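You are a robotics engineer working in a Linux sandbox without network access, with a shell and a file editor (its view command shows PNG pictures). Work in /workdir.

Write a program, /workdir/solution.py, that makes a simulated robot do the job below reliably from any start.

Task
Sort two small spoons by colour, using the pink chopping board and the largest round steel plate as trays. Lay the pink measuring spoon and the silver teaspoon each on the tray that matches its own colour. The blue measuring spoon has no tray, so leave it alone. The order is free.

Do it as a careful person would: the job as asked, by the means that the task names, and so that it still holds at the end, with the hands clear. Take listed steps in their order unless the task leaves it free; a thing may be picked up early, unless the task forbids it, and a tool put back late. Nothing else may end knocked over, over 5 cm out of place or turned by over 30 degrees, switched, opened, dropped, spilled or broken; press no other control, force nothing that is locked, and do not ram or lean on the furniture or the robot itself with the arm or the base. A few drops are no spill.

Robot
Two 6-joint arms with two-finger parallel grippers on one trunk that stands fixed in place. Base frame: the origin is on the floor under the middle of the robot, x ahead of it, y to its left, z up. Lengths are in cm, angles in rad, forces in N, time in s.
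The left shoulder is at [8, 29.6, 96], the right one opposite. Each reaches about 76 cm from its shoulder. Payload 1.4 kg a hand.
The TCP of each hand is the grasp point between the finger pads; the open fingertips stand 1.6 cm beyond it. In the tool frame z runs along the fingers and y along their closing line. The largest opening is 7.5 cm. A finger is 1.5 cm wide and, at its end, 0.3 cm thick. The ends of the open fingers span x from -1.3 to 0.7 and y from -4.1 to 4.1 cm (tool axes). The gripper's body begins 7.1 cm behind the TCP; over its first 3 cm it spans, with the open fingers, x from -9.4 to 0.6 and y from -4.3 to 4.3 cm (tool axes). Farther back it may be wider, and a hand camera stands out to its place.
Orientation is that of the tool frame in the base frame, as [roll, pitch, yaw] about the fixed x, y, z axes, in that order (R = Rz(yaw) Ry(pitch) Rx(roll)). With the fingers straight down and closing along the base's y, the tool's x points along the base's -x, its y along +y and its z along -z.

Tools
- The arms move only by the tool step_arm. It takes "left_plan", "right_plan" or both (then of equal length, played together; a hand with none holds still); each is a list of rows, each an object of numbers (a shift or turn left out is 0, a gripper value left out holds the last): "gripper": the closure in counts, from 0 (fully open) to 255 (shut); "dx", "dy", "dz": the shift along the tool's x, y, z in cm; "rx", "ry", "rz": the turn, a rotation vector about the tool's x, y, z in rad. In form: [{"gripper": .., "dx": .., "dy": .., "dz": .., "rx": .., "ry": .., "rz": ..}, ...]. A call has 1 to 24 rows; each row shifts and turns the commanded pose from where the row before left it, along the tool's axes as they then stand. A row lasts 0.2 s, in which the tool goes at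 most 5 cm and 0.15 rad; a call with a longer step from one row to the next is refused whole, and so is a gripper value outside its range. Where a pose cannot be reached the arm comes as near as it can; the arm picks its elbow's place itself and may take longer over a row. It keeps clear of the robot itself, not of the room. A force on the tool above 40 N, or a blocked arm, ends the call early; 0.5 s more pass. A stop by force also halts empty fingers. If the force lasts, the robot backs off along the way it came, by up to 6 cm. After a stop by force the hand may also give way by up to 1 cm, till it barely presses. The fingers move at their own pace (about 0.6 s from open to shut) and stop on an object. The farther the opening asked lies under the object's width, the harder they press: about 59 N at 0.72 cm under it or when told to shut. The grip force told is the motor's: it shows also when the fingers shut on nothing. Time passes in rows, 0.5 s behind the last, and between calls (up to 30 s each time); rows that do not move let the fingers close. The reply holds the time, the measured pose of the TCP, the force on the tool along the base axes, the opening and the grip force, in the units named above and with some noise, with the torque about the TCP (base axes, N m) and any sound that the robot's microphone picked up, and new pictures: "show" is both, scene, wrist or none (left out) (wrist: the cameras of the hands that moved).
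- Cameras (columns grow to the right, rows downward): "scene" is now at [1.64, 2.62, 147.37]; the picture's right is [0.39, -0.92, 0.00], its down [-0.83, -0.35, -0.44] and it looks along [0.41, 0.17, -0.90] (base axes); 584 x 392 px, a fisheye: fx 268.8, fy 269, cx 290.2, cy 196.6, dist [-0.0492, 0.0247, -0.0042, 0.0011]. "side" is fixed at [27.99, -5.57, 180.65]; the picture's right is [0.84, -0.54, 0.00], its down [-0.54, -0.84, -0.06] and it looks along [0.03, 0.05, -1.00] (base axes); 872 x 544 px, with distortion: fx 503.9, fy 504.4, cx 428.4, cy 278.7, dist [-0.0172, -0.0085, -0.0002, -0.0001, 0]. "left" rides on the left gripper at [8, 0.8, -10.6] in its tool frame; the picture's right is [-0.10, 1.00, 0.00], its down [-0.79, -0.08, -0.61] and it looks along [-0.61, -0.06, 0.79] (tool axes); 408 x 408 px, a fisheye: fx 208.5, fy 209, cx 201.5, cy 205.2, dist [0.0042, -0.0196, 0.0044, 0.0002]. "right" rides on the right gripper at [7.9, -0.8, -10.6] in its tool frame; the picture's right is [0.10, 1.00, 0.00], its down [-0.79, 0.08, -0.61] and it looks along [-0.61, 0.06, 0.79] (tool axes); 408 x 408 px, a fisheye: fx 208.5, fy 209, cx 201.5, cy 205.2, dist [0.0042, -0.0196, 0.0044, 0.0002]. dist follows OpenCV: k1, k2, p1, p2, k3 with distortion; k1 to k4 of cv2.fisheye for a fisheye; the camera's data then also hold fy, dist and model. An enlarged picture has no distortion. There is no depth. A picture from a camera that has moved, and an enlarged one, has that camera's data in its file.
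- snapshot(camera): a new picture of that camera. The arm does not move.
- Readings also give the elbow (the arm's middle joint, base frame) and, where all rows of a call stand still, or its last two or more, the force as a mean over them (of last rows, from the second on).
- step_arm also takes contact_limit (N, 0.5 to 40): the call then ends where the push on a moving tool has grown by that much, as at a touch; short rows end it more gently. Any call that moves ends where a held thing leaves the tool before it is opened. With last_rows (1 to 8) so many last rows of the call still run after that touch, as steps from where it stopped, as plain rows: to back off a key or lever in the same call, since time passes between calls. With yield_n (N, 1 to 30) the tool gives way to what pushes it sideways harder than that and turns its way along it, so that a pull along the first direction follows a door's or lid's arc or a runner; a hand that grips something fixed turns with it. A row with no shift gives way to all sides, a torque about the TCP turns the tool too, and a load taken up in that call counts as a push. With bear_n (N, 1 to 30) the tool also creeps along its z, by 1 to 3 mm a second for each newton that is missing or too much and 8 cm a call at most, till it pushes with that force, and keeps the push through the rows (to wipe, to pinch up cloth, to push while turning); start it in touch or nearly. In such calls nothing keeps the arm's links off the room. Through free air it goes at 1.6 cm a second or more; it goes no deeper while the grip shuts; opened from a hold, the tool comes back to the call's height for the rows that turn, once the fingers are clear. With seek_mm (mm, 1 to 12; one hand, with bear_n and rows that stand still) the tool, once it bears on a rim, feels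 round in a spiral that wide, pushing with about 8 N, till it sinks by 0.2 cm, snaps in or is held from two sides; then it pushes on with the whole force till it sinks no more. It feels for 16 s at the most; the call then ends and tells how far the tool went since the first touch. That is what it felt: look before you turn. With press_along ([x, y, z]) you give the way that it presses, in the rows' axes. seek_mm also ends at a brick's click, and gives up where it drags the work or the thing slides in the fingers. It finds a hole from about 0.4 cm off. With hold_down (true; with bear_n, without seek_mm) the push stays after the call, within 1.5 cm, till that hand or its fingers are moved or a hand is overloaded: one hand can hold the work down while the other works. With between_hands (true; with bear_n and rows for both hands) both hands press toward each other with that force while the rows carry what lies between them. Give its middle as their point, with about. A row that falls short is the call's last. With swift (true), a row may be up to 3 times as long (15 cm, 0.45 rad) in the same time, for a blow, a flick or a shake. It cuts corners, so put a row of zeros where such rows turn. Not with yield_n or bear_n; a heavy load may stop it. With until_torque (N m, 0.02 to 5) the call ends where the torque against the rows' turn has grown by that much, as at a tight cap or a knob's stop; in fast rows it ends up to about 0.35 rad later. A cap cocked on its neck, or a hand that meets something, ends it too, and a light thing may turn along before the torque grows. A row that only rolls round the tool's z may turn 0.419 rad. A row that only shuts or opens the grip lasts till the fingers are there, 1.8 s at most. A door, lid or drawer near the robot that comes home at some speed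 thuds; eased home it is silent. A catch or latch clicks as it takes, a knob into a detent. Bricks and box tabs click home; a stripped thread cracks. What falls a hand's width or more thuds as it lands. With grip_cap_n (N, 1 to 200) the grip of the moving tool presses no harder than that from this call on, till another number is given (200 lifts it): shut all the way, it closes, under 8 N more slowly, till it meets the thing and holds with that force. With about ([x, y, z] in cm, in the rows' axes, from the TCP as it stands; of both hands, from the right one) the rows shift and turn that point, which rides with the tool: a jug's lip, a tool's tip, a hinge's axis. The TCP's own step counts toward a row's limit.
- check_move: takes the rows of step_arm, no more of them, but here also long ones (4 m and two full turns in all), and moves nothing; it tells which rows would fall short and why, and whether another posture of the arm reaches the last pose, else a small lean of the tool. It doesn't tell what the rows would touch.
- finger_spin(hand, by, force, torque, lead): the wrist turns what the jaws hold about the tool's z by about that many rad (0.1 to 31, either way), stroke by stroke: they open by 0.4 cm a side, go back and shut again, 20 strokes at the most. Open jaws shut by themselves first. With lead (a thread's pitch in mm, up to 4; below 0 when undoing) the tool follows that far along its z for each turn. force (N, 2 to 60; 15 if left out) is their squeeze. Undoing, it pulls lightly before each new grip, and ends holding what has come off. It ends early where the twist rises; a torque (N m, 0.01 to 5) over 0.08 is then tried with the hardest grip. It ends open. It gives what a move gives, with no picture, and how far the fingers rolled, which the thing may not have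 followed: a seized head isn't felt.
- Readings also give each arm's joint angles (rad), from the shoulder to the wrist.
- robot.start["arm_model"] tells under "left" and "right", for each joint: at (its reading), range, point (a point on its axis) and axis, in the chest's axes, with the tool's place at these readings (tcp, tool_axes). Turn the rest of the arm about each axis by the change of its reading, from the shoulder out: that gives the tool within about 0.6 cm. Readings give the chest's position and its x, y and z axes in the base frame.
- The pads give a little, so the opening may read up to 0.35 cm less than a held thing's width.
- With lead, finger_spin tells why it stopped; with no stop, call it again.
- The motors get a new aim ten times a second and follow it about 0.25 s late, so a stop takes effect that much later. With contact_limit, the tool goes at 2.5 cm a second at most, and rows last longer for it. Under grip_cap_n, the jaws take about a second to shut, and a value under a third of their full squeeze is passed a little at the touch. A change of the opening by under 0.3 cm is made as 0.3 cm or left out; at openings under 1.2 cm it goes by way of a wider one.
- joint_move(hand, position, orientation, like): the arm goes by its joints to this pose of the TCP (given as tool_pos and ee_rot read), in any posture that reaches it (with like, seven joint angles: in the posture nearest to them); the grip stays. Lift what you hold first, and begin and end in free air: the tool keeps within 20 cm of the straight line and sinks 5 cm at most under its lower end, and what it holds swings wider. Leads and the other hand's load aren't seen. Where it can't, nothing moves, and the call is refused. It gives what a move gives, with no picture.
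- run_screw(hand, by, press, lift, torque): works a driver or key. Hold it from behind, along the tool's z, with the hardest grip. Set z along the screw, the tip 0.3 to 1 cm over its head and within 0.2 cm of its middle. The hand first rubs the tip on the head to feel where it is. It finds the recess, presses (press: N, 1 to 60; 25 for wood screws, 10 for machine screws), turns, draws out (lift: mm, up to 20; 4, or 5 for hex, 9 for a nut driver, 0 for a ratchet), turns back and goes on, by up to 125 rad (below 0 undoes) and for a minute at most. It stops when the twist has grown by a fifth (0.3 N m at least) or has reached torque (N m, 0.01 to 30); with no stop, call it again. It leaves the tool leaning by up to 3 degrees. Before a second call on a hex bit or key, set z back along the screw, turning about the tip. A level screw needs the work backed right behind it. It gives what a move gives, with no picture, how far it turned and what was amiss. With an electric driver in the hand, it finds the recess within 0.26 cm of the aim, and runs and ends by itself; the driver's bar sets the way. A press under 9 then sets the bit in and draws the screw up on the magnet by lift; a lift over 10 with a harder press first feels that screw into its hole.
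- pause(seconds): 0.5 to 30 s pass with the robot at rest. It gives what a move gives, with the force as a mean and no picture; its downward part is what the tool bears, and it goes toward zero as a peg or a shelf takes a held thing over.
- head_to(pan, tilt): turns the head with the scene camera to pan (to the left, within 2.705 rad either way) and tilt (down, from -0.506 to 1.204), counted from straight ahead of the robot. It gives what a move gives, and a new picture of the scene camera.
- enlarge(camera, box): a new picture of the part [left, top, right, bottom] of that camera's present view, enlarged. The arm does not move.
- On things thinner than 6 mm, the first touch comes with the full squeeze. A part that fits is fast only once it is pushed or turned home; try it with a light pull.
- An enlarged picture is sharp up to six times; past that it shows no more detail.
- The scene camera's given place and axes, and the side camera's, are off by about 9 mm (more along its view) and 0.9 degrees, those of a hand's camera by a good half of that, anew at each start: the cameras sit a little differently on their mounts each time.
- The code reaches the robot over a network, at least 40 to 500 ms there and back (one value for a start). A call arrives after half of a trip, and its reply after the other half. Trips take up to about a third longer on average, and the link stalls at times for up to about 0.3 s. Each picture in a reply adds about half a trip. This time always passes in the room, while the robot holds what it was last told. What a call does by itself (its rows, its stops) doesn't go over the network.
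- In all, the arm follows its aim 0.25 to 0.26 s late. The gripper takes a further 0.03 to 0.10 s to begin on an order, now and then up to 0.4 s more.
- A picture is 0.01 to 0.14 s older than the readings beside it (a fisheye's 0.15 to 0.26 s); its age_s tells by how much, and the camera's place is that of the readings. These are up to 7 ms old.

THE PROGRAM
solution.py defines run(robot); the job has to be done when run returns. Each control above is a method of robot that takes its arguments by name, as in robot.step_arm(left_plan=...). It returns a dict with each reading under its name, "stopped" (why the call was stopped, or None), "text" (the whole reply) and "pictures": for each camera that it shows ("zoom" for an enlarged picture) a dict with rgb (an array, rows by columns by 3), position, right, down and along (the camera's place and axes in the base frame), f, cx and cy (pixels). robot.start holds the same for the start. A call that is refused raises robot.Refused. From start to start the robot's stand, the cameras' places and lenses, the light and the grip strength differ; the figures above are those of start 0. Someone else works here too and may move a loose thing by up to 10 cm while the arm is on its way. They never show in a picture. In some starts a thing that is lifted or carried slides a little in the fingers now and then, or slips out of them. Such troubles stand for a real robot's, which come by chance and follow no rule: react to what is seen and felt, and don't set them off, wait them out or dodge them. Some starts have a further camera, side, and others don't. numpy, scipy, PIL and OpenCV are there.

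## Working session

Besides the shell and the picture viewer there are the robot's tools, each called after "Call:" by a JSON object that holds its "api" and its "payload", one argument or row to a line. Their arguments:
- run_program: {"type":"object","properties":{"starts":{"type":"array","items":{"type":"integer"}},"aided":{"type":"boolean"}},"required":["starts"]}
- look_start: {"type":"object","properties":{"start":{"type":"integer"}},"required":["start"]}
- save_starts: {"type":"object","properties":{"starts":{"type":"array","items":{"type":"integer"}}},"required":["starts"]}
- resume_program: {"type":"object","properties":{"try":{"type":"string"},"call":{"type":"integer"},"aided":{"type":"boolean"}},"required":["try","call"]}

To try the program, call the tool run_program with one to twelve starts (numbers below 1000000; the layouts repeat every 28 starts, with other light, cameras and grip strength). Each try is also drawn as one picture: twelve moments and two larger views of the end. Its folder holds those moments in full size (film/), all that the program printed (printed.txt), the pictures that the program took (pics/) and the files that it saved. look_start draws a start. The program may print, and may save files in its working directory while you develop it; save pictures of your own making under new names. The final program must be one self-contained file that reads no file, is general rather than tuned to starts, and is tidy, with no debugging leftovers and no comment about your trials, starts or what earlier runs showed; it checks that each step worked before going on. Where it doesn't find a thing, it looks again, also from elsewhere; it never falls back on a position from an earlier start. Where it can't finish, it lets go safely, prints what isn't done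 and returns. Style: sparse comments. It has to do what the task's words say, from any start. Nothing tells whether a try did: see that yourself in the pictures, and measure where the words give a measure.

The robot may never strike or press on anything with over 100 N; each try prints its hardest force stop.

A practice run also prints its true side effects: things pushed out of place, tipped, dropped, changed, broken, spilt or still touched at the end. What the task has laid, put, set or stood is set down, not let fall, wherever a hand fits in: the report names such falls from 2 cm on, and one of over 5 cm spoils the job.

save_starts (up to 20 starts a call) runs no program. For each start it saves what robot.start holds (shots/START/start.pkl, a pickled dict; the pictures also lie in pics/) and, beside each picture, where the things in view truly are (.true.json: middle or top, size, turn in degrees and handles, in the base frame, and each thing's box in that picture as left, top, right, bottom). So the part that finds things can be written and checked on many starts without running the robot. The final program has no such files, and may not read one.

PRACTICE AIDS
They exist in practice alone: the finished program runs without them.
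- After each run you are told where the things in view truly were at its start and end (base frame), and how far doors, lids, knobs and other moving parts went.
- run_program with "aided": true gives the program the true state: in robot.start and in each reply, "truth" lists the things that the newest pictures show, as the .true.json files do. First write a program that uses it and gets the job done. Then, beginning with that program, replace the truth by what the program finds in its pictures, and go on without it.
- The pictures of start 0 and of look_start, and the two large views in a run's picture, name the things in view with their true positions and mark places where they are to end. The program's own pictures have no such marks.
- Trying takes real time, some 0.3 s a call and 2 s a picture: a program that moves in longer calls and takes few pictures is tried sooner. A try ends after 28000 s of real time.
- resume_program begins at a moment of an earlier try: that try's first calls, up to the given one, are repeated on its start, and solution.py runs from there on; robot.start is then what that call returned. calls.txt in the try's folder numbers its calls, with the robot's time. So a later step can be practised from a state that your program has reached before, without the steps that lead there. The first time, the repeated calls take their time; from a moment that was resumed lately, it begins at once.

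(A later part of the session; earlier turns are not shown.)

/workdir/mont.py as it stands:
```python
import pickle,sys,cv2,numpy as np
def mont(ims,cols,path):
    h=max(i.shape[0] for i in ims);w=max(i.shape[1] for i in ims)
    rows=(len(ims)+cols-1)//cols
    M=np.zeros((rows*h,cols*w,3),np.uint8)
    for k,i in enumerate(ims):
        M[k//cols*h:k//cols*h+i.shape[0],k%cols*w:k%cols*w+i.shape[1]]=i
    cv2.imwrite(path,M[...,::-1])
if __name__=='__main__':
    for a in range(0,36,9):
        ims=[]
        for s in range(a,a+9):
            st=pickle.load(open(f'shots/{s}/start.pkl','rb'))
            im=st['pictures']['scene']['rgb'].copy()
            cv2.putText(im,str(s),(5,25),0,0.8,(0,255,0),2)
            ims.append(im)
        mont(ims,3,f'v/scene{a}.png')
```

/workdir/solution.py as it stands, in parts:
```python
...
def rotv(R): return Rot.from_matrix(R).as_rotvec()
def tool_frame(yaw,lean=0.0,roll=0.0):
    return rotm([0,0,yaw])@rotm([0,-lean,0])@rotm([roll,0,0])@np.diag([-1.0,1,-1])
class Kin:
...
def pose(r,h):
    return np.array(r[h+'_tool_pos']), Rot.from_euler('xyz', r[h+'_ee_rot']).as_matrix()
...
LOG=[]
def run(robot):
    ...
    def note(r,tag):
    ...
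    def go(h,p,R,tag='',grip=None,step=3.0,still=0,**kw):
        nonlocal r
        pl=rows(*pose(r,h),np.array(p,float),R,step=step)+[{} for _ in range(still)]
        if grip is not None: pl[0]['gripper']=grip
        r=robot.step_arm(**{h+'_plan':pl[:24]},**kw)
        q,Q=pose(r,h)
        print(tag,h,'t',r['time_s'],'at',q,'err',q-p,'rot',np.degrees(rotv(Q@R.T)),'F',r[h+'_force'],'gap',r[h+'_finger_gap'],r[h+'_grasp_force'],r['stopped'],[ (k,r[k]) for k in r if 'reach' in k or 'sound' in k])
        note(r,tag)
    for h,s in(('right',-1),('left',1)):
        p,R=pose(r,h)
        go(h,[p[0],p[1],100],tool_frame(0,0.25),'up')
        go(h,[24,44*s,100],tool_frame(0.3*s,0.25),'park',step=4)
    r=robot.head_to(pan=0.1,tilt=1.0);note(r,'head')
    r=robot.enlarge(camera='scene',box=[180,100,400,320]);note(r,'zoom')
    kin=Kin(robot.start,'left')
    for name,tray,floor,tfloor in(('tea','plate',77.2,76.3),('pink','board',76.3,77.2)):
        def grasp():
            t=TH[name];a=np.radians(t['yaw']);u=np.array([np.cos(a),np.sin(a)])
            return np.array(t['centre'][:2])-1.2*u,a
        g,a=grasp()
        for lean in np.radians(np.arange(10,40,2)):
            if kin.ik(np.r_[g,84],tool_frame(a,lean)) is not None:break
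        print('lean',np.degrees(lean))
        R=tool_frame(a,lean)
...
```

Call:
{"api": "run_program", "payload": {
  "starts": [0,1],
  "aided": true
}}

```text
start 0: the program crashed; ended at 8 s after 6 calls; force stops 0; side effects: none; picture: runs/004_start0/film.png
truly, at the start (base frame, cm): measuring spoon middle [37.1, 0.7, 77.2], turned -45.0 degrees; chopping board middle [55.9, 19.8, 76.6], turned -45.0 degrees; teaspoon middle [53.7, 17.7, 77.9], turned -45.0 degrees; large steel plate middle [31.8, 0.7, 77.2], turned -45.0 degrees; measuring spoon middle [47.2, -18.9, 76.6], turned -45.0 degrees; long spoon middle [59.7, -18.4, 88.0], turned -151.0 degrees; long spoon middle [61.9, -20.4, 88.0], turned -163.0 degrees; long spoon middle [61.5, -18.7, 86.1], turned -116.0 degrees; long spoon middle [63.9, -21.7, 87.0], turned -118.0 degrees; drink stirrer middle [65.7, -23.5, 88.4], turned -136.0 degrees; long spoon middle [65.7, -24.2, 88.0], turned -97.0 degrees; small spoon middle [57.8, -15.7, 82.3], turned -134.0 degrees; cutlery caddy middle [63.1, -17.8, 83.4], turned -45.0 degrees
truly, at the end (base frame, cm): measuring spoon middle [37.1, 0.7, 77.2], turned -45.0 degrees; chopping board middle [55.9, 19.8, 76.6], turned -45.0 degrees; teaspoon middle [53.7, 17.7, 77.9], turned -45.0 degrees; large steel plate middle [31.8, 0.7, 77.2], turned -45.0 degrees; measuring spoon middle [47.2, -18.9, 76.6], turned -45.0 degrees; long spoon middle [59.7, -18.4, 88.0], turned -151.0 degrees; long spoon middle [61.9, -20.4, 88.0], turned -163.0 degrees
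      TRUTH pink [37.1, 0.7, 77.2] -45.0 20 [75.7, 78.8]
      TRUTH board [55.9, 19.8, 76.6] -45.0 0 [76.0, 77.2]
      TRUTH tea [53.7, 17.7, 77.9] -45.0 0 [77.2, 78.6]
      TRUTH plate [31.8, 0.7, 77.2] -45.0 0 [76.0, 78.4]
      TRUTH blue [47.2, -18.9, 76.6] -45.0 0 [76.0, 77.2]
up right t 1.3 at [ 28.82 -42.07  99.96] err [-0.04 -0.05 -0.04] rot [ 0.03  0.8  -0.49] F [1.4, -0.1, -0.1] gap 7.5 0.1 None []
park right t 2.8 at [ 24.15 -44.01 100.02] err [ 0.15 -0.01  0.02] rot [ 0.07 -0.86  0.96] F [3.5, -1.7, 3.0] gap 7.5 0.1 None []
up left t 4.0 at [ 31.83  23.49 100.02] err [0.1  0.03 0.02] rot [-0.2   0.46 -0.37] F [2.5, 0.4, 0.3] gap 7.5 0.0 None []
park left t 6.0 at [23.63 43.87 99.91] err [-0.37 -0.13 -0.09] rot [ 0.49 -0.33  0.7 ] F [-1.9, -4.3, -3.8] gap 7.5 0.0 None []
lean 10.0
Traceback (most recent call last):
  File "solution.py", line 89, in run
    go('left',at(g-3*np.array([np.cos(a),np.sin(a)]),floor+10),tool_frame(a,lean+0.1),name+'10',grip=140,show='both')
    ~~^^^^^^^^^^^^^^^^^^^^^^^^^^^^^^^^^^^^^^^^^^^^^^^^^^^^^^^^^^^^^^^^^^^^^^^^^^^^^^^^^^^^^^^^^^^^^^^^^^^^^^^^^^^^^^^
  File "solution.py", line 65, in go
    pl=rows(*pose(r,h),np.array(p,float),R,step=step)+[{} for _ in range(still)]
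             ~~~~^^^^^
  File "solution.py", line 39, in pose
    return np.array(r[h+'_tool_pos']), Rot.from_euler('xyz', r[h+'_ee_rot']).as_matrix()
                    ~^^^^^^^^^^^^^^^
KeyError: 'left_tool_pos'

start 1: the program crashed; ended at 8 s after 6 calls; force stops 0; side effects: none; picture: runs/004_start1/film.png
truly, at the start (base frame, cm): measuring spoon middle [44.2, 0.7, 77.2], turned -45.0 degrees; chopping board middle [62.9, 19.8, 76.6], turned -45.0 degrees; teaspoon middle [60.8, 17.7, 77.9], turned -45.0 degrees; large steel plate middle [38.9, 0.7, 77.2], turned -45.0 degrees; measuring spoon middle [54.3, -18.9, 76.6], turned -45.0 degrees; small spoon middle [64.9, -15.7, 82.3], turned -134.0 degrees; long spoon middle [66.7, -18.4, 88.0], turned -151.0 degrees; small spoon middle [67.7, -12.5, 81.4], turned 45.0 degrees; long spoon middle [68.5, -18.7, 86.1], turned -116.0 degrees; long spoon middle [70.0, -13.9, 88.0], turned 73.0 degrees; long spoon middle [68.9, -20.4, 88.0], turned -163.0 degrees; cutlery caddy middle [70.1, -17.8, 83.4], turned -45.0 degrees; long spoon middle [71.0, -21.8, 87.0], turned -118.0 degrees; drink stirrer middle [73.1, -16.3, 89.8], turned 56.0 degrees; drink stirrer middle [72.7, -23.6, 88.4], turned -136.0 degrees; long spoon middle [72.7, -24.3, 88.0], turned -97.0 degrees
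truly, at the end (base frame, cm): measuring spoon middle [44.2, 0.7, 77.2], turned -45.0 degrees; chopping board middle [62.9, 19.8, 76.6], turned -45.0 degrees; teaspoon middle [60.8, 17.7, 77.9], turned -45.0 degrees; large steel plate middle [38.9, 0.7, 77.2], turned -45.0 degrees
      TRUTH pink [44.2, 0.7, 77.2] -45.0 20 [75.7, 78.8]
      TRUTH board [62.9, 19.8, 76.6] -45.0 0 [76.0, 77.2]
      TRUTH tea [60.8, 17.7, 77.9] -45.0 0 [77.2, 78.6]
      TRUTH plate [38.9, 0.7, 77.2] -45.0 0 [76.0, 78.4]
      TRUTH blue [54.3, -18.9, 76.6] -45.0 0 [76.0, 77.2]
up right t 1.2 at [32.4  -7.43 99.39] err [-0.01  0.03 -0.61] rot [-0.48  1.2   0.09] F [-1.0, -3.0, -2.8] gap 7.51 0.1 None []
park right t 3.8 at [ 23.83 -43.83 100.25] err [-0.17  0.17  0.25] rot [ 0.25 -0.8  -0.31] F [-2.1, 3.3, -3.6] gap 7.51 0.1 None []
up left t 5.0 at [37.09 28.44 99.9 ] err [ 0.08  0.01 -0.1 ] rot [-0.09  0.34  0.07] F [5.0, 0.1, 2.8] gap 7.51 0.0 None []
park left t 6.7 at [ 24.04  44.13 100.1 ] err [0.04 0.13 0.1 ] rot [ 0.33 -0.2  -0.13] F [3.7, 1.9, 2.6] gap 7.51 0.1 None []
lean 20.0
Traceback (most recent call last):
  File "solution.py", line 89, in run
    go('left',at(g-3*np.array([np.cos(a),np.sin(a)]),floor+10),tool_frame(a,lean+0.1),name+'10',grip=140,show='both')
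    ~~^^^^^^^^^^^^^^^^^^^^^^^^^^^^^^^^^^^^^^^^^^^^^^^^^^^^^^^^^^^^^^^^^^^^^^^^^^^^^^^^^^^^^^^^^^^^^^^^^^^^^^^^^^^^^^^
  File "solution.py", line 65, in go
    pl=rows(*pose(r,h),np.array(p,float),R,step=step)+[{} for _ in range(still)]
             ~~~~^^^^^
  File "solution.py", line 39, in pose
    return np.array(r[h+'_tool_pos']), Rot.from_euler('xyz', r[h+'_ee_rot']).as_matrix()
                    ~^^^^^^^^^^^^^^^
KeyError: 'left_tool_pos'
```

```bash
cd /workdir && sed -i "s/r=robot.enlarge(camera='scene',box=\[180,100,400,320\]);note(r,'zoom')/note(robot.enlarge(camera='scene',box=[180,100,400,320]),'zoom')/" solution.py && grep -n enlarge solution.py
```

```text
76:    note(robot.enlarge(camera='scene',box=[180,100,400,320]),'zoom')
107:        note(robot.enlarge(camera='scene',box=[180,100,400,320]),'zoom')
```

Call:
{"api": "run_program", "payload": {
  "starts": [0,1],
  "aided": true
}}

```text
start 0: the program ran to its end; ended at 63 s after 32 calls; force stops 0; side effects: measuring spoon was let fall 2 cm into its place; picture: runs/005_start0/film.png
truly, at the start (base frame, cm): measuring spoon middle [37.1, 0.7, 77.2], turned -45.0 degrees; chopping board middle [55.9, 19.8, 76.6], turned -45.0 degrees; teaspoon middle [53.7, 17.7, 77.9], turned -45.0 degrees; large steel plate middle [31.8, 0.7, 77.2], turned -45.0 degrees; measuring spoon middle [47.2, -18.9, 76.6], turned -45.0 degrees; long spoon middle [59.7, -18.4, 88.0], turned -151.0 degrees; long spoon middle [61.9, -20.4, 88.0], turned -163.0 degrees; long spoon middle [61.5, -18.7, 86.1], turned -116.0 degrees; long spoon middle [63.9, -21.7, 87.0], turned -118.0 degrees; drink stirrer middle [65.7, -23.5, 88.4], turned -136.0 degrees; long spoon middle [65.7, -24.2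, 88.0], turned -97.0 degrees; small spoon middle [57.8, -15.7, 82.3], turned -134.0 degrees; cutlery caddy middle [63.1, -17.8, 83.4], turned -45.0 degrees
truly, at the end (base frame, cm): measuring spoon middle [36.1, 0.9, 77.3], turned -41.0 degrees; chopping board middle [55.9, 19.8, 76.6], turned -45.0 degrees; teaspoon middle [46.9, 14.2, 77.9], turned -49.0 degrees; large steel plate middle [31.8, 0.7, 77.2], turned -45.0 degrees; measuring spoon middle [47.2, -18.9, 76.6], turned -45.0 degrees; long spoon middle [59.7, -18.4, 88.0], turned -151.0 degrees; long spoon middle [61.9, -20.4, 88.0], turned -163.0 degrees
truly, parts that move: mixer drive coupling turns from 0 (shut) to 360 (open) degrees: 0 at the start, 0 to 0 on the way, 0 at the end
[0.5, -0.2, 2.9] gap 0.0 44.9 None []
teaset left t 26.8 at [28.91 -1.44 78.84] err [-0.04  0.01  2.38] rot [0.21 0.08 0.23] F [-1.0, 1.5, -1.1] gap 0.0 45.5 stopped in row 7 (left hand): the force on the tool changed by as much as was asked; the commanded pose now lies on the row's line, as far along as the tool got []
teaoff left t 30.4 at [28.88 -1.29 83.43] err [-0.07  0.16 -0.53] rot [0.69 0.41 0.25] F [3.4, -5.5, -1.9] gap 3.1 0.1 None []
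park left t 33.7 at [23.99 44.01 99.83] err [-0.01  0.01 -0.17] rot [-0.37 -0.42  0.25] F [-3.2, -2.9, -5.1] gap 3.1 0.0 None []
lean 10.0
pink10 left t 37.8 at [34.12  3.64 88.55] err [-0.16  0.12  0.59] rot [-0.24 -0.12  0.19] F [-4.6, 5.6, -1.4] gap 3.41 0.0 None []
pink5 left t 39.3 at [36.43  1.25 83.1 ] err [ 0.03 -0.15  0.14] rot [-0.41 -0.28  0.09] F [-6.5, 5.7, -0.7] gap 3.41 0.1 None []
pink2 left t 40.4 at [36.65  1.01 80.41] err [ 0.25 -0.39  0.45] rot [-0.29 -0.16 -0.03] F [0.5, 0.5, 1.8] gap 3.41 0.1 None []
pinktouch left t 43.4 at [36.25  1.41 78.3 ] err [-0.15  0.01  1.84] rot [ 0.28  0.41 -0.2 ] F [-1.7, 1.4, -0.4] gap 3.41 0.1 stopped in row 11 (left hand): the force on the tool changed by as much as was asked; the commanded pose now lies on the row's line, as far along as the tool got []
: [20.6, 16.21, 115.2]

      TRUTH pink [36.7, 0.3, 77.3] -43.0 20 [75.7, 78.8]
shut [36.26, 1.41, 78.3] [0.4, 0.1, 0.4] 0.95 30.1 None
pinklift left t 49.2 at [36.22  1.56 82.33] err [-0.18  0.16 -0.63] rot [ 0.57  0.69 -0.2 ] F [0.0, -0.5, -0.4] gap 0.0 9.6 stopped in row 5 (left hand): the held thing left the tool; the commanded pose is now the measured one []
      TRUTH pink [36.1, 0.9, 77.3] -41.0 20 [75.7, 78.8]
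pinkcarry left t 52.6 at [54.04 19.6  84.33] err [-0.01 -0.05  0.47] rot [ 0.28 -0.56  0.38] F [-8.2, 2.4, -0.5] gap 0.0 9.4 None []
pinklow left t 54.2 at [54.25 19.53 81.23] err [ 0.2  -0.12  0.37] rot [-0.4  -0.45 -0.29] F [3.0, -1.2, 2.6] gap 0.0 9.7 None []
pinkset left t 55.5 at [53.92 19.62 81.05] err [-0.13 -0.03  3.69] rot [-0.12  0.41 -0.25] F [-6.7, 1.3, 0.8] gap 0.0 10.1 stopped in row 3 (left hand): the force on the tool changed by as much as was asked; the commanded pose now lies on the row's line, as far along as the tool got []
pinkoff left t 59.4 at [53.87 19.73 83.84] err [-0.18  0.08 -1.02] rot [ 0.01  1.25 -0.04] F [-2.7, 0.4, -2.5] gap 3.1 0.1 None []
park left t 62.4 at [24.02 44.19 99.98] err [ 0.02  0.19 -0.02] rot [ 0.09 -0.57  0.58] F [1.3, 0.4, -1.5] gap 3.1 0.2 None []

start 1: the program ran to its end; ended at 54 s after 32 calls; force stops 0; side effects: none; picture: runs/005_start1/film.png
truly, at the start (base frame, cm): measuring spoon middle [44.2, 0.7, 77.2], turned -45.0 degrees; chopping board middle [62.9, 19.8, 76.6], turned -45.0 degrees; teaspoon middle [60.8, 17.7, 77.9], turned -45.0 degrees; large steel plate middle [38.9, 0.7, 77.2], turned -45.0 degrees; measuring spoon middle [54.3, -18.9, 76.6], turned -45.0 degrees; small spoon middle [64.9, -15.7, 82.3], turned -134.0 degrees; long spoon middle [66.7, -18.4, 88.0], turned -151.0 degrees; small spoon middle [67.7, -12.5, 81.4], turned 45.0 degrees; long spoon middle [68.5, -18.7, 86.1], turned -116.0 degrees; long spoon middle [70.0, -13.9, 88.0], turned 73.0 degrees; long spoon middle [68.9, -20.4, 88.0], turned -163.0 degrees; cutlery caddy middle [70.1, -17.8, 83.4], turned -45.0 degrees; long spoon middle [71.0, -21.8, 87.0], turned -118.0 degrees; drink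 stirrer middle [73.1, -16.3, 89.8], turned 56.0 degrees; drink stirrer middle [72.7, -23.6, 88.4], turned -136.0 degrees; long spoon middle [72.7, -24.3, 88.0], turned -97.0 degrees
truly, at the end (base frame, cm): measuring spoon middle [44.2, 0.7, 77.2], turned -45.0 degrees; chopping board middle [62.9, 19.8, 76.6], turned -45.0 degrees; teaspoon middle [66.2, 24.0, 77.9], turned -38.0 degrees; large steel plate middle [38.9, 0.7, 77.2], turned -45.0 degrees
truly, parts that move: mixer drive coupling turns from 0 (shut) to 360 (open) degrees: 0 at the start, 0 to 0 on the way, 0 at the end
ed pose now lies on the row's line, as far along as the tool got []
teaoff left t 28.1 at [35.72 -0.96 83.29] err [-0.13  0.28 -0.68] rot [0.68 0.54 0.22] F [0.2, -0.6, -3.7] gap 3.1 0.1 None []
park left t 31.4 at [ 23.73  43.59 100.16] err [-0.27 -0.41  0.16] rot [-0.46 -0.14  0.37] F [-2.6, -2.8, -3.7] gap 3.1 0.0 None []
lean 10.0
pink10 left t 35.2 at [41.5   3.73 88.47] err [0.12 0.21 0.51] rot [-0.05 -0.88  0.5 ] F [-6.0, 5.8, -1.0] gap 3.39 0.0 None []
pink5 left t 36.6 at [43.33  1.26 83.  ] err [-0.17 -0.14  0.04] rot [-0.36  0.08 -0.64] F [-8.7, 7.3, -0.2] gap 3.39 0.1 None []
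pink2 left t 37.6 at [43.59  1.15 80.3 ] err [ 0.09 -0.25  0.34] rot [-0.4   0.12 -0.36] F [5.1, -3.5, 1.1] gap 3.39 0.1 None []
pinktouch left t 38.8 at [43.39  1.41 80.  ] err [-0.11  0.01  3.54] rot [ 0.12  0.57 -0.35] F [2.2, -1.3, -0.6] gap 3.39 0.0 stopped in row 3 (left hand): the force on the tool changed by as much as was asked; the commanded pose now lies on the row's line, as far along as the tool got []
: [24.4, 15.81, 111.58]

shut [43.44, 1.32, 80.2] [-0.8, 1.1, -0.4] 0.0 31.6 None
pinklift left t 43.2 at [43.31  1.57 81.99] err [-0.19  0.17 -0.97] rot [ 0.65  0.77 -0.14] F [-0.1, 0.3, -1.5] gap 0.0 31.5 None []
pinkcarry left t 45.9 at [55.79 14.23 84.66] err [-5.26 -5.42  0.8 ] rot [ 0.04 -1.21  0.55] F [-2.4, 0.8, 0.5] gap 0.0 31.2 None [('left hand out of reach, approached as far as the arm can', "row 10 (row 10: the arm can't take that pose from this posture; short by 1.8 cm and 0.0 rad)")]
pinklow left t 46.7 at [55.94 14.47 84.4 ] err [-5.11 -5.18  3.54] rot [ 0.12 -1.13  0.44] F [-3.2, 0.4, 0.6] gap 0.0 31.3 None [('left hand out of reach, approached as far as the arm can', "row 1 (row 1: the arm can't take that pose from this posture; short by 0.5 cm and 0.0 rad)")]
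pinkset left t 48.5 at [56.26 15.18 83.59] err [-4.79 -4.47  6.23] rot [ 0.08 -0.93  0.12] F [-1.3, 1.1, 0.7] gap 0.0 31.3 None [('left hand out of reach, approached as far as the arm can', "row 6 (row 6: the arm can't take that pose from this posture; short by 0.3 cm and 0.0 rad)")]
pinkoff left t 50.7 at [56.29 15.22 83.5 ] err [-4.76 -4.43 -1.36] rot [-0.16 -0.85  0.19] F [-1.0, -0.5, 0.9] gap 3.1 0.1 None [('left hand out of reach, approached as far as the arm can', "row 1 (row 1: the arm can't take that pose from this posture; short by 0.9 cm and 0.0 rad)")]
park left t 53.9 at [24.28 44.14 99.08] err [ 0.28  0.14 -0.92] rot [-0.17  0.85  0.06] F [2.4, 0.2, -1.2] gap 3.1 0.1 None []
```

```bash
cd /workdir; for s in 0 1; do sed -n 10,34p runs/005_start$s/printed.txt | cut -c1-230; echo; done
cat > show.py <<'E'
import pickle,cv2,sys,re
from mont import mont
L=pickle.load(open(sys.argv[1]+'/log.pkl','rb'))
ims=[]
for t,r in L:
    for c,p in (r.get('pictures') or {}).items():
        if re.fullmatch(sys.argv[2],t+':'+c):
            im=p['rgb'].copy()
            if c=='left': im=cv2.resize(im[70:310,90:330],(400,400),interpolation=cv2.INTER_CUBIC)
            else: im=cv2.resize(im,(400,400))
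            cv2.putText(im,t,(5,20),0,0.6,(0,255,0),2);ims.append(im)
mont(ims,4,'v/a.png')
E
python3 show.py runs/005_start0 '(tea|pink)(2|touch|shut|lift):left'
```

```text
lean 10.0
tea10 left t 10.9 at [50.86 20.52 89.39] err [-0.02  0.    0.53] rot [-0.32 -0.61  0.27] F [-10.6, 4.0, -2.3] gap 3.34 0.1 None []
tea5 left t 12.3 at [52.9  18.28 84.06] err [-0.1  -0.12  0.2 ] rot [-0.61 -0.08 -0.77] F [-13.2, 3.7, -1.2] gap 3.34 0.0 None []
      TRUTH tea [52.2, 16.9, 77.9] -45.0 12 [76.9, 79.0]
tea2 left t 13.4 at [51.63 17.51 80.66] err [ 0.13 -0.09 -0.2 ] rot [ 0.2   0.49 -0.22] F [2.1, 0.1, -0.2] gap 3.34 0.1 None []
      TRUTH tea [46.9, 14.2, 77.9] -49.0 0 [77.2, 78.6]
teatouch left t 14.7 at [51.42 17.54 80.38] err [5.16 2.59 3.02] rot [ 0.25  0.77 -0.19] F [-5.4, 0.9, -1.0] gap 3.34 0.1 stopped in row 2 (left hand): the force on the tool changed by as much as was asked; the commanded pose now 
: [28.39, 23.5, 111.59]

shut [51.68, 17.56, 80.65] [2.6, -1.0, 1.0] 0.0 44.8 None
tealift left t 19.8 at [46.23 15.09 83.35] err [-0.03  0.14 -0.51] rot [ 0.25  0.93 -0.09] F [6.2, -1.9, -0.6] gap 0.0 45.5 None []
teacarry left t 23.1 at [28.98 -1.44 83.24] err [0.03 0.01 0.28] rot [-0.2  -0.49 -0.26] F [-1.9, 3.4, -0.2] gap 0.0 44.7 None []
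tealow left t 24.7 at [29.19 -1.85 80.4 ] err [ 0.24 -0.4   0.44] rot [-0.52 -0.57  0.11] F [0.5, -0.2, 2.9] gap 0.0 44.9 None []
teaset left t 26.8 at [28.91 -1.44 78.84] err [-0.04  0.01  2.38] rot [0.21 0.08 0.23] F [-1.0, 1.5, -1.1] gap 0.0 45.5 stopped in row 7 (left hand): the force on the tool changed by as much as was asked; the commanded pose now li
teaoff left t 30.4 at [28.88 -1.29 83.43] err [-0.07  0.16 -0.53] rot [0.69 0.41 0.25] F [3.4, -5.5, -1.9] gap 3.1 0.1 None []
park left t 33.7 at [23.99 44.01 99.83] err [-0.01  0.01 -0.17] rot [-0.37 -0.42  0.25] F [-3.2, -2.9, -5.1] gap 3.1 0.0 None []
lean 10.0
pink10 left t 37.8 at [34.12  3.64 88.55] err [-0.16  0.12  0.59] rot [-0.24 -0.12  0.19] F [-4.6, 5.6, -1.4] gap 3.41 0.0 None []
pink5 left t 39.3 at [36.43  1.25 83.1 ] err [ 0.03 -0.15  0.14] rot [-0.41 -0.28  0.09] F [-6.5, 5.7, -0.7] gap 3.41 0.1 None []
pink2 left t 40.4 at [36.65  1.01 80.41] err [ 0.25 -0.39  0.45] rot [-0.29 -0.16 -0.03] F [0.5, 0.5, 1.8] gap 3.41 0.1 None []
pinktouch left t 43.4 at [36.25  1.41 78.3 ] err [-0.15  0.01  1.84] rot [ 0.28  0.41 -0.2 ] F [-1.7, 1.4, -0.4] gap 3.41 0.1 stopped in row 11 (left hand): the force on the tool changed by as much as was asked; the commanded pose
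: [20.6, 16.21, 115.2]

      TRUTH pink [36.7, 0.3, 77.3] -43.0 20 [75.7, 78.8]
shut [36.26, 1.41, 78.3] [0.4, 0.1, 0.4] 0.95 30.1 None

lean 20.0
tea10 left t 11.9 at [57.56 20.42 89.07] err [-0.22 -0.3   0.2 ] rot [-0.26 -0.14  0.18] F [2.0, 0.6, 0.0] gap 3.33 0.0 None []
tea5 left t 13.0 at [60.07 18.66 83.85] err [ 0.17  0.06 -0.02] rot [-0.19 -0.21 -0.4 ] F [4.3, 0.0, 0.1] gap 3.33 0.1 None []
      TRUTH tea [63.8, 21.1, 77.9] -46.0 7 [77.0, 78.8]
tea2 left t 13.8 at [60.79 19.62 82.75] err [-2.12 -2.4   1.88] rot [-0.01  0.02  0.69] F [-4.2, 0.2, 1.7] gap 3.33 0.1 None [('left hand out of reach, approached as far as the arm can', "row 1 (row 1: the arm can't take that pose
      TRUTH tea [66.2, 24.0, 77.9] -38.0 5 [77.1, 78.7]
teatouch left t 15.2 at [60.95 20.25 82.38] err [-4.25 -4.54  5.01] rot [0.14 0.02 0.56] F [-2.3, 0.0, 0.2] gap 3.33 0.1 None [('left hand out of reach, approached as far as the arm can', "row 4 (row 4: the arm can't take that pos
: [33.31, 25.59, 102.2]
left hand out of reach, approached as far as the arm can: row 4 (row 4: the arm can't take that pose from this posture; short by 0.4 cm and 0.0 rad)

shut [61.03, 20.28, 82.35] [-0.6, -0.2, 0.5] 0.0 30.1 None
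tealift left t 19.0 at [61.07 20.46 82.33] err [-4.13 -4.33 -1.54] rot [0.14 0.02 0.73] F [-1.5, -0.3, 1.3] gap 0.0 29.6 None [('left hand out of reach, approached as far as the arm can', "row 1 (row 1: the arm can't take that pos
teacarry left t 23.1 at [35.52 -0.8  82.22] err [-0.33  0.44 -0.75] rot [ 0.27  1.05 -0.42] F [3.9, -3.3, -0.4] gap 0.0 30.0 None []
tealow left t 24.3 at [36.21 -1.58 80.91] err [ 0.36 -0.34  0.94] rot [-1.13 -0.97 -0.13] F [-1.9, 3.9, 2.3] gap 0.0 29.8 None []
teaset left t 25.3 at [36.1  -1.45 80.9 ] err [ 0.25 -0.21  4.43] rot [-0.72 -0.57 -0.13] F [-1.0, 2.5, 0.3] gap 0.0 29.5 stopped in row 2 (left hand): the force on the tool changed by as much as was asked; the commanded pose now 
teaoff left t 28.1 at [35.72 -0.96 83.29] err [-0.13  0.28 -0.68] rot [0.68 0.54 0.22] F [0.2, -0.6, -3.7] gap 3.1 0.1 None []
park left t 31.4 at [ 23.73  43.59 100.16] err [-0.27 -0.41  0.16] rot [-0.46 -0.14  0.37] F [-2.6, -2.8, -3.7] gap 3.1 0.0 None []
lean 10.0
pink10 left t 35.2 at [41.5   3.73 88.47] err [0.12 0.21 0.51] rot [-0.05 -0.88  0.5 ] F [-6.0, 5.8, -1.0] gap 3.39 0.0 None []
pink5 left t 36.6 at [43.33  1.26 83.  ] err [-0.17 -0.14  0.04] rot [-0.36  0.08 -0.64] F [-8.7, 7.3, -0.2] gap 3.39 0.1 None []
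pink2 left t 37.6 at [43.59  1.15 80.3 ] err [ 0.09 -0.25  0.34] rot [-0.4   0.12 -0.36] F [5.1, -3.5, 1.1] gap 3.39 0.1 None []
pinktouch left t 38.8 at [43.39  1.41 80.  ] err [-0.11  0.01  3.54] rot [ 0.12  0.57 -0.35] F [2.2, -1.3, -0.6] gap 3.39 0.0 stopped in row 3 (left hand): the force on the tool changed by as much as was asked; the commanded pose 
: [24.4, 15.81, 111.58]

shut [43.44, 1.32, 80.2] [-0.8, 1.1, -0.4] 0.0 31.6 None
```

View /workdir/v/a.png

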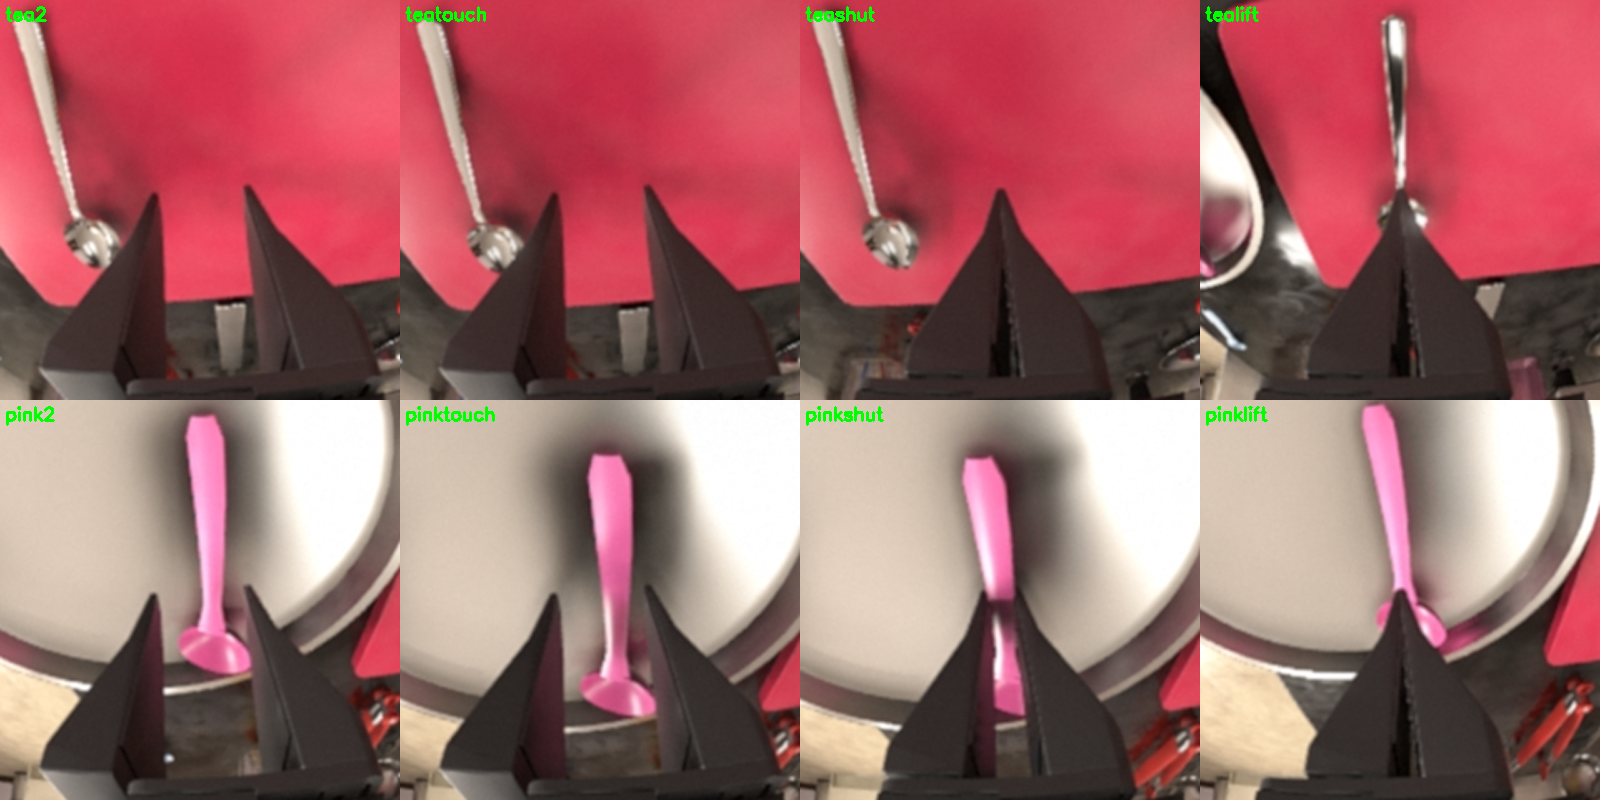

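```bash
cd /workdir && cp solution.py exp2.py && python3 - <<'E'
s=open('exp2.py').read()
a=s.index("    for name,tray,floor")
s=s[:a]+'''
    b=np.array(TH['board']['centre'][:2]);pl=np.array(TH['plate']['centre'][:2])
    def rep(tag):
        q,Q=pose(r,'left')
        print(tag,'t',r['time_s'],'tip',q+Q@[0.7,0,1.6],'rot',np.degrees(rotv(Q@R.T)),'F',r['left_force'],r['left_finger_gap'],r['stopped'],r['text'].split('left_elbow')[1].split('right_tool')[0].split('\\n')[1:])
        note(r,tag)
    for xy,floor in((b+[-11,-5],77.2),(pl+[-3,-2],76.3)):
        R=tool_frame(-np.pi/4,np.radians(18))
        tip=R@np.array([0.7,0,1.6])
        def at(xy,z): return np.r_[xy,z]-tip
        go('left',at(xy,floor+8),R,'h8',grip=150,show='wrist')
        for bn in(1,2,4):
            go('left',at(xy,floor+2.5),R,'h2',step=1)
            for i in range(3):
                r=robot.step_arm(left_plan=[{}]*8,bear_n=bn,show='wrist' if i==2 else 'none');rep('bear%d'%bn)
            r=robot.step_arm(left_plan=[{}]*2);rep('rest')
            go('left',at(xy,floor+5),R,'h5',step=1)
        go('left',at(xy,floor+2.5),R,'h2',step=1)
        for i in range(10):
            d=pose(r,'left')[1].T@[0,0,-0.2]
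            r=robot.step_arm(left_plan=[dict(dx=float(d[0]),dy=float(d[1]),dz=float(d[2]))]*2);rep('step')
        go('left',at(xy,floor+8),R,'h8',step=1)
    pickle.dump(LOG,open('log.pkl','wb'))
'''
open('solution.py','w').write(s)
E
```

```text
(no output)
```

Call:
{"api": "run_program", "payload": {
  "starts": [1],
  "aided": true
}}

```text
start 1: the program ran to its end; ended at 103 s after 68 calls; force stops 0; side effects: none; picture: runs/006_start1/film.png
truly, at the start (base frame, cm): measuring spoon middle [44.2, 0.7, 77.2], turned -45.0 degrees; chopping board middle [62.9, 19.8, 76.6], turned -45.0 degrees; teaspoon middle [60.8, 17.7, 77.9], turned -45.0 degrees; large steel plate middle [38.9, 0.7, 77.2], turned -45.0 degrees; measuring spoon middle [54.3, -18.9, 76.6], turned -45.0 degrees; small spoon middle [64.9, -15.7, 82.3], turned -134.0 degrees; long spoon middle [66.7, -18.4, 88.0], turned -151.0 degrees; small spoon middle [67.7, -12.5, 81.4], turned 45.0 degrees; long spoon middle [68.5, -18.7, 86.1], turned -116.0 degrees; long spoon middle [70.0, -13.9, 88.0], turned 73.0 degrees; long spoon middle [68.9, -20.4, 88.0], turned -163.0 degrees; cutlery caddy middle [70.1, -17.8, 83.4], turned -45.0 degrees; long spoon middle [71.0, -21.8, 87.0], turned -118.0 degrees; drink stirrer middle [73.1, -16.3, 89.8], turned 56.0 degrees; drink stirrer middle [72.7, -23.6, 88.4], turned -136.0 degrees; long spoon middle [72.7, -24.3, 88.0], turned -97.0 degrees
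truly, at the end (base frame, cm): measuring spoon middle [45.0, -0.2, 77.2], turned -45.0 degrees; chopping board middle [62.9, 19.8, 76.6], turned -45.0 degrees; teaspoon middle [60.8, 17.7, 77.9], turned -45.0 degrees; large steel plate middle [39.8, -0.2, 77.2], turned -45.0 degrees; measuring spoon middle [54.3, -18.9, 76.6], turned -45.0 degrees; small spoon middle [64.9, -15.7, 82.3], turned -134.0 degrees; small spoon middle [67.7, -12.5, 81.4], turned 45.0 degrees; long spoon middle [66.7, -18.4, 88.0], turned -151.0 degrees; long spoon middle [70.0, -13.9, 88.0], turned 73.0 degrees; long spoon middle [68.5, -18.7, 86.1], turned -116.0 degrees; cutlery caddy middle [70.1, -17.8, 83.4], turned -45.0 degrees; long spoon middle [68.9, -20.4, 88.0], turned -163.0 degrees; tongs middle [75.2, -8.4, 77.5], turned -45.0 degrees; drink stirrer middle [73.1, -16.3, 89.8], turned 56.0 degrees; long spoon middle [71.0, -21.8, 87.0], turned -118.0 degrees; long spoon middle [73.8, -18.4, 87.4], turned 16.0 degrees
11] F [-2.5, 2.4, 2.1] 3.13 None ['']
bear2 t 74.9 tip [36.82 -2.12 76.63] rot [-0.34 -0.37  0.11] F [-2.3, 3.0, 1.5] 3.13 None ['']
bear2 t 77.1 tip [37.17 -2.52 76.62] rot [-0.67 -0.7   0.11] F [-4.5, 2.4, 5.0] 3.13 None ['']
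      TRUTH pink [44.5, 0.3, 77.2] -45.0 20 [75.7, 78.8]
      TRUTH plate [39.2, 0.4, 77.2] -45.0 0 [76.0, 78.4]
rest t 78.1 tip [37.18 -2.52 76.61] rot [-0.67 -0.7   0.11] F [-4.3, 3.7, 4.1] 3.13 None ['']
h5 left t 79.7 at [35.98 -1.36 81.4 ] err [-0.04  0.06 -1.64] rot [ 0.39  0.36 -0.  ] F [0.5, 0.1, -1.4] gap 3.13 0.1 None []
h2 left t 80.4 at [36.14 -1.59 81.24] err [ 0.12 -0.17  0.7 ] rot [-0.29 -0.26 -0.02] F [0.9, -1.1, 0.9] gap 3.13 0.0 None []
bear4 t 82.6 tip [36.32 -1.6  77.23] rot [ 0.03 -0.02  0.11] F [-5.1, 4.4, 1.3] 3.13 None ['']
bear4 t 84.8 tip [36.8  -2.2  76.59] rot [-0.37 -0.34  0.1 ] F [-3.8, 4.3, 5.0] 3.13 None ['']
bear4 t 87.0 tip [37.17 -2.59 76.59] rot [-0.87 -0.82  0.09] F [-3.9, 3.1, 5.9] 3.13 None ['']
      TRUTH pink [45.2, -0.4, 77.2] -45.0 20 [75.7, 78.8]
      TRUTH plate [40.0, -0.4, 77.2] -45.0 0 [76.0, 78.4]
rest t 88.0 tip [37.17 -2.59 76.59] rot [-0.87 -0.82  0.09] F [-3.4, 4.2, 6.7] 3.13 None ['']
h5 left t 89.7 at [35.92 -1.26 80.88] err [-0.1   0.16 -2.16] rot [0.76 0.63 0.02] F [3.9, -3.9, -1.7] gap 3.13 0.2 None []
h2 left t 90.6 at [35.95 -1.41 80.74] err [-0.07  0.01  0.2 ] rot [ 0.27  0.31 -0.02] F [5.9, -5.7, -1.5] gap 3.13 0.0 None []
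step t 91.6 tip [35.87 -1.3  78.82] rot [ 0.06  0.11 -0.02] F [1.5, -2.4, 0.1] 3.13 None ['']
step t 92.6 tip [36.03 -1.45 78.83] rot [-0.3  -0.25 -0.02] F [1.8, -1.4, 1.3] 3.13 None ['']
step t 93.5 tip [36.08 -1.48 78.63] rot [-0.46 -0.5   0.11] F [0.9, -0.4, 1.8] 3.13 None ['']
step t 94.5 tip [36.03 -1.48 78.41] rot [-0.66 -0.62 -0.02] F [1.0, -0.1, 2.3] 3.13 None ['']
step t 95.5 tip [36.05 -1.48 78.04] rot [-0.66 -0.62 -0.02] F [0.3, -0.1, 1.9] 3.13 None ['']
step t 96.5 tip [36.08 -1.51 77.56] rot [-0.66 -0.62 -0.02] F [0.6, 1.3, 2.3] 3.13 None ['']
step t 97.4 tip [36.07 -1.48 77.16] rot [-0.66 -0.62 -0.02] F [-0.1, -0.3, 1.2] 3.13 None ['']
step t 98.4 tip [36.05 -1.56 76.68] rot [-0.58 -0.54 -0.02] F [-0.7, -0.2, 1.3] 3.13 None ['']
step t 99.4 tip [36.11 -1.54 76.6 ] rot [-0.58 -0.54 -0.02] F [0.1, 1.8, 3.7] 3.13 None ['']
step t 100.4 tip [36.08 -1.57 76.58] rot [-0.66 -0.62 -0.02] F [-0.5, 1.5, 4.0] 3.13 None ['']
h8 left t 102.5 at [35.65 -0.92 84.  ] err [-0.37  0.5  -2.04] rot [1.28 1.16 0.13] F [0.6, -0.8, -4.2] gap 3.13 0.1 None []
```

```bash
cd /workdir && tail -n +10 runs/006_start1/printed.txt | cut -c1-200 | head -48
```

```text
h8 left t 11.8 at [51.88 14.51 87.41] err [-0.14 -0.17  0.47] rot [-0.06 -0.49  0.6 ] F [-10.3, 4.3, -1.7] gap 3.13 0.0 None []
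h2 left t 13.7 at [52.26 14.51 81.94] err [ 0.24 -0.17  0.5 ] rot [-0.18 -0.53 -0.1 ] F [0.3, -0.2, 2.4] gap 3.13 0.0 None []
bear1 t 15.8 tip [52.05 14.61 78.74] rot [ 0.07  0.35 -0.3 ] F [-6.3, 1.6, 1.1] 3.13 None ['']
bear1 t 18.0 tip [52.34 14.5  77.61] rot [ 0.15  0.43 -0.3 ] F [-8.6, 2.1, 1.0] 3.13 None ['']
bear1 t 20.2 tip [52.52 14.29 77.29] rot [ 0.15  0.43 -0.36] F [-8.2, 3.2, 3.1] 3.13 None ['']
rest t 21.2 tip [52.52 14.29 77.3 ] rot [ 0.15  0.43 -0.36] F [-5.9, 3.0, 3.5] 3.13 None ['']
h5 left t 22.8 at [51.88 14.57 82.09] err [-0.14 -0.11 -1.85] rot [ 0.24  0.75 -0.18] F [2.4, -1.3, -2.2] gap 3.13 0.0 None []
h2 left t 23.6 at [52.14 14.54 81.81] err [ 0.12 -0.14  0.37] rot [-0.18 -0.21 -0.18] F [5.7, -1.6, -0.3] gap 3.13 0.1 None []
bear2 t 25.8 tip [52.58 14.3  78.77] rot [-0.39 -0.89 -0.24] F [-4.0, 0.8, 1.2] 3.13 None ['']
bear2 t 27.9 tip [53.03 13.98 77.3 ] rot [-0.35 -0.77 -0.2 ] F [-6.3, 2.5, 2.5] 3.13 None ['']
bear2 t 30.1 tip [53.05 13.95 77.27] rot [-0.26 -0.69  0.09] F [-8.4, 3.5, 4.4] 3.13 None ['']
rest t 31.1 tip [53.05 13.95 77.27] rot [-0.26 -0.69  0.09] F [-7.7, 3.1, 3.7] 3.13 None ['']
h5 left t 32.9 at [51.99 14.37 81.58] err [-0.03 -0.31 -2.36] rot [0.08 0.74 0.07] F [-0.2, -0.2, -2.4] gap 3.13 0.0 None []
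h2 left t 33.7 at [52.24 14.47 81.9 ] err [ 0.22 -0.21  0.46] rot [-0.01 -0.14 -0.27] F [2.0, -1.2, -0.4] gap 3.13 0.1 None []
bear4 t 35.9 tip [52.71 14.29 78.83] rot [-0.31 -0.81 -0.29] F [-8.6, 2.0, 1.0] 3.13 None ['']
bear4 t 38.0 tip [53.23 13.93 77.29] rot [-0.35 -0.93 -0.16] F [-6.7, 2.8, 2.2] 3.13 None ['']
bear4 t 40.2 tip [53.24 13.92 77.25] rot [-0.14 -0.42  0.05] F [-7.3, 4.1, 5.2] 3.13 None ['']
rest t 41.2 tip [53.24 13.92 77.25] rot [-0.14 -0.42  0.05] F [-7.3, 3.8, 5.6] 3.13 None ['']
h5 left t 43.0 at [52.38 14.22 81.68] err [ 0.36 -0.46 -2.26] rot [-0.1  -0.45  0.01] F [5.6, -1.2, -1.0] gap 3.13 0.0 None []
h2 left t 43.8 at [51.82 14.61 81.47] err [-0.2  -0.07  0.03] rot [ 0.2   0.63 -0.22] F [0.3, -1.3, -1.0] gap 3.13 0.0 None []
step t 44.8 tip [51.73 14.7  79.74] rot [ 0.19  0.47 -0.25] F [6.5, -3.0, -0.2] 3.13 None ['']
step t 45.8 tip [51.75 14.73 79.46] rot [ 0.15  0.27 -0.21] F [2.7, -1.8, -0.3] 3.13 None ['']
step t 46.8 tip [51.83 14.71 79.29] rot [ 0.11  0.06 -0.17] F [1.8, -2.1, 0.5] 3.13 None ['']
step t 47.8 tip [51.9  14.69 79.07] rot [-0.02 -0.29 -0.23] F [2.7, -0.6, 0.0] 3.13 None ['']
step t 48.8 tip [52.03 14.68 78.89] rot [-0.19 -0.69 -0.18] F [5.3, -1.9, 1.0] 3.13 None ['']
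step t 49.8 tip [52.   14.65 78.65] rot [-0.23 -0.73 -0.18] F [-0.5, 0.2, 1.6] 3.13 None ['']
step t 50.8 tip [52.07 14.62 78.1 ] rot [-0.19 -0.69 -0.18] F [1.2, -0.8, 2.0] 3.13 None ['']
step t 51.8 tip [52.11 14.62 77.75] rot [-0.19 -0.69 -0.18] F [-0.3, -0.5, 1.8] 3.13 None ['']
step t 52.9 tip [52.08 14.63 77.43] rot [-0.23 -0.73 -0.18] F [-0.6, 0.2, 1.5] 3.13 None ['']
step t 53.9 tip [52.04 14.61 77.29] rot [-0.23 -0.73 -0.18] F [1.6, -0.5, 2.8] 3.13 None ['']
h8 left t 56.4 at [51.72 14.82 85.2 ] err [-0.3   0.14 -1.74] rot [ 0.53  1.35 -0.08] F [-7.5, 1.8, -1.8] gap 3.13 0.0 None []
h8 left t 58.6 at [36.04 -1.38 86.3 ] err [0.02 0.04 0.26] rot [-0.05  0.23 -0.3 ] F [5.5, -5.5, -0.8] gap 3.13 0.1 None []
h2 left t 60.4 at [36.38 -1.68 81.61] err [ 0.36 -0.26  1.07] rot [-1.15 -1.27 -0.1 ] F [1.8, -1.2, 1.6] gap 3.13 0.1 None []
bear1 t 62.6 tip [36.37 -1.64 79.03] rot [-0.95 -1.07  0.02] F [-0.2, 1.4, 0.5] 3.13 None ['']
bear1 t 64.8 tip [36.36 -1.7  78.05] rot [-0.62 -0.74 -0.1 ] F [-2.6, 2.3, 0.6] 3.13 None ['']
bear1 t 67.0 tip [36.55 -1.89 77.17] rot [-0.58 -0.7   0.02] F [-2.2, 3.3, 0.9] 3.13 None ['']
rest t 68.0 tip [36.56 -1.89 77.17] rot [-0.58 -0.7   0.02] F [-2.0, 2.6, 0.9] 3.13 None ['']
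h5 left t 69.5 at [35.96 -1.34 82.07] err [-0.06  0.08 -0.97] rot [ 0.47  0.52 -0.02] F [-0.5, -0.2, -2.0] gap 3.13 0.0 None []
h2 left t 70.5 at [36.59 -1.87 81.91] err [ 0.57 -0.45  1.37] rot [-0.99 -1.02  0.11] F [1.3, -1.3, 2.4] gap 3.13 0.0 None []
bear2 t 72.7 tip [36.46 -1.78 78.21] rot [-0.34 -0.37  0.11] F [-2.5, 2.4, 2.1] 3.13 None ['']
bear2 t 74.9 tip [36.82 -2.12 76.63] rot [-0.34 -0.37  0.11] F [-2.3, 3.0, 1.5] 3.13 None ['']
bear2 t 77.1 tip [37.17 -2.52 76.62] rot [-0.67 -0.7   0.11] F [-4.5, 2.4, 5.0] 3.13 None ['']
      TRUTH pink [44.5, 0.3, 77.2] -45.0 20 [75.7, 78.8]
      TRUTH plate [39.2, 0.4, 77.2] -45.0 0 [76.0, 78.4]
rest t 78.1 tip [37.18 -2.52 76.61] rot [-0.67 -0.7   0.11] F [-4.3, 3.7, 4.1] 3.13 None ['']
h5 left t 79.7 at [35.98 -1.36 81.4 ] err [-0.04  0.06 -1.64] rot [ 0.39  0.36 -0.  ] F [0.5, 0.1, -1.4] gap 3.13 0.1 None []
h2 left t 80.4 at [36.14 -1.59 81.24] err [ 0.12 -0.17  0.7 ] rot [-0.29 -0.26 -0.02] F [0.9, -1.1, 0.9] gap 3.13 0.0 None []
bear4 t 82.6 tip [36.32 -1.6  77.23] rot [ 0.03 -0.02  0.11] F [-5.1, 4.4, 1.3] 3.13 None ['']
```

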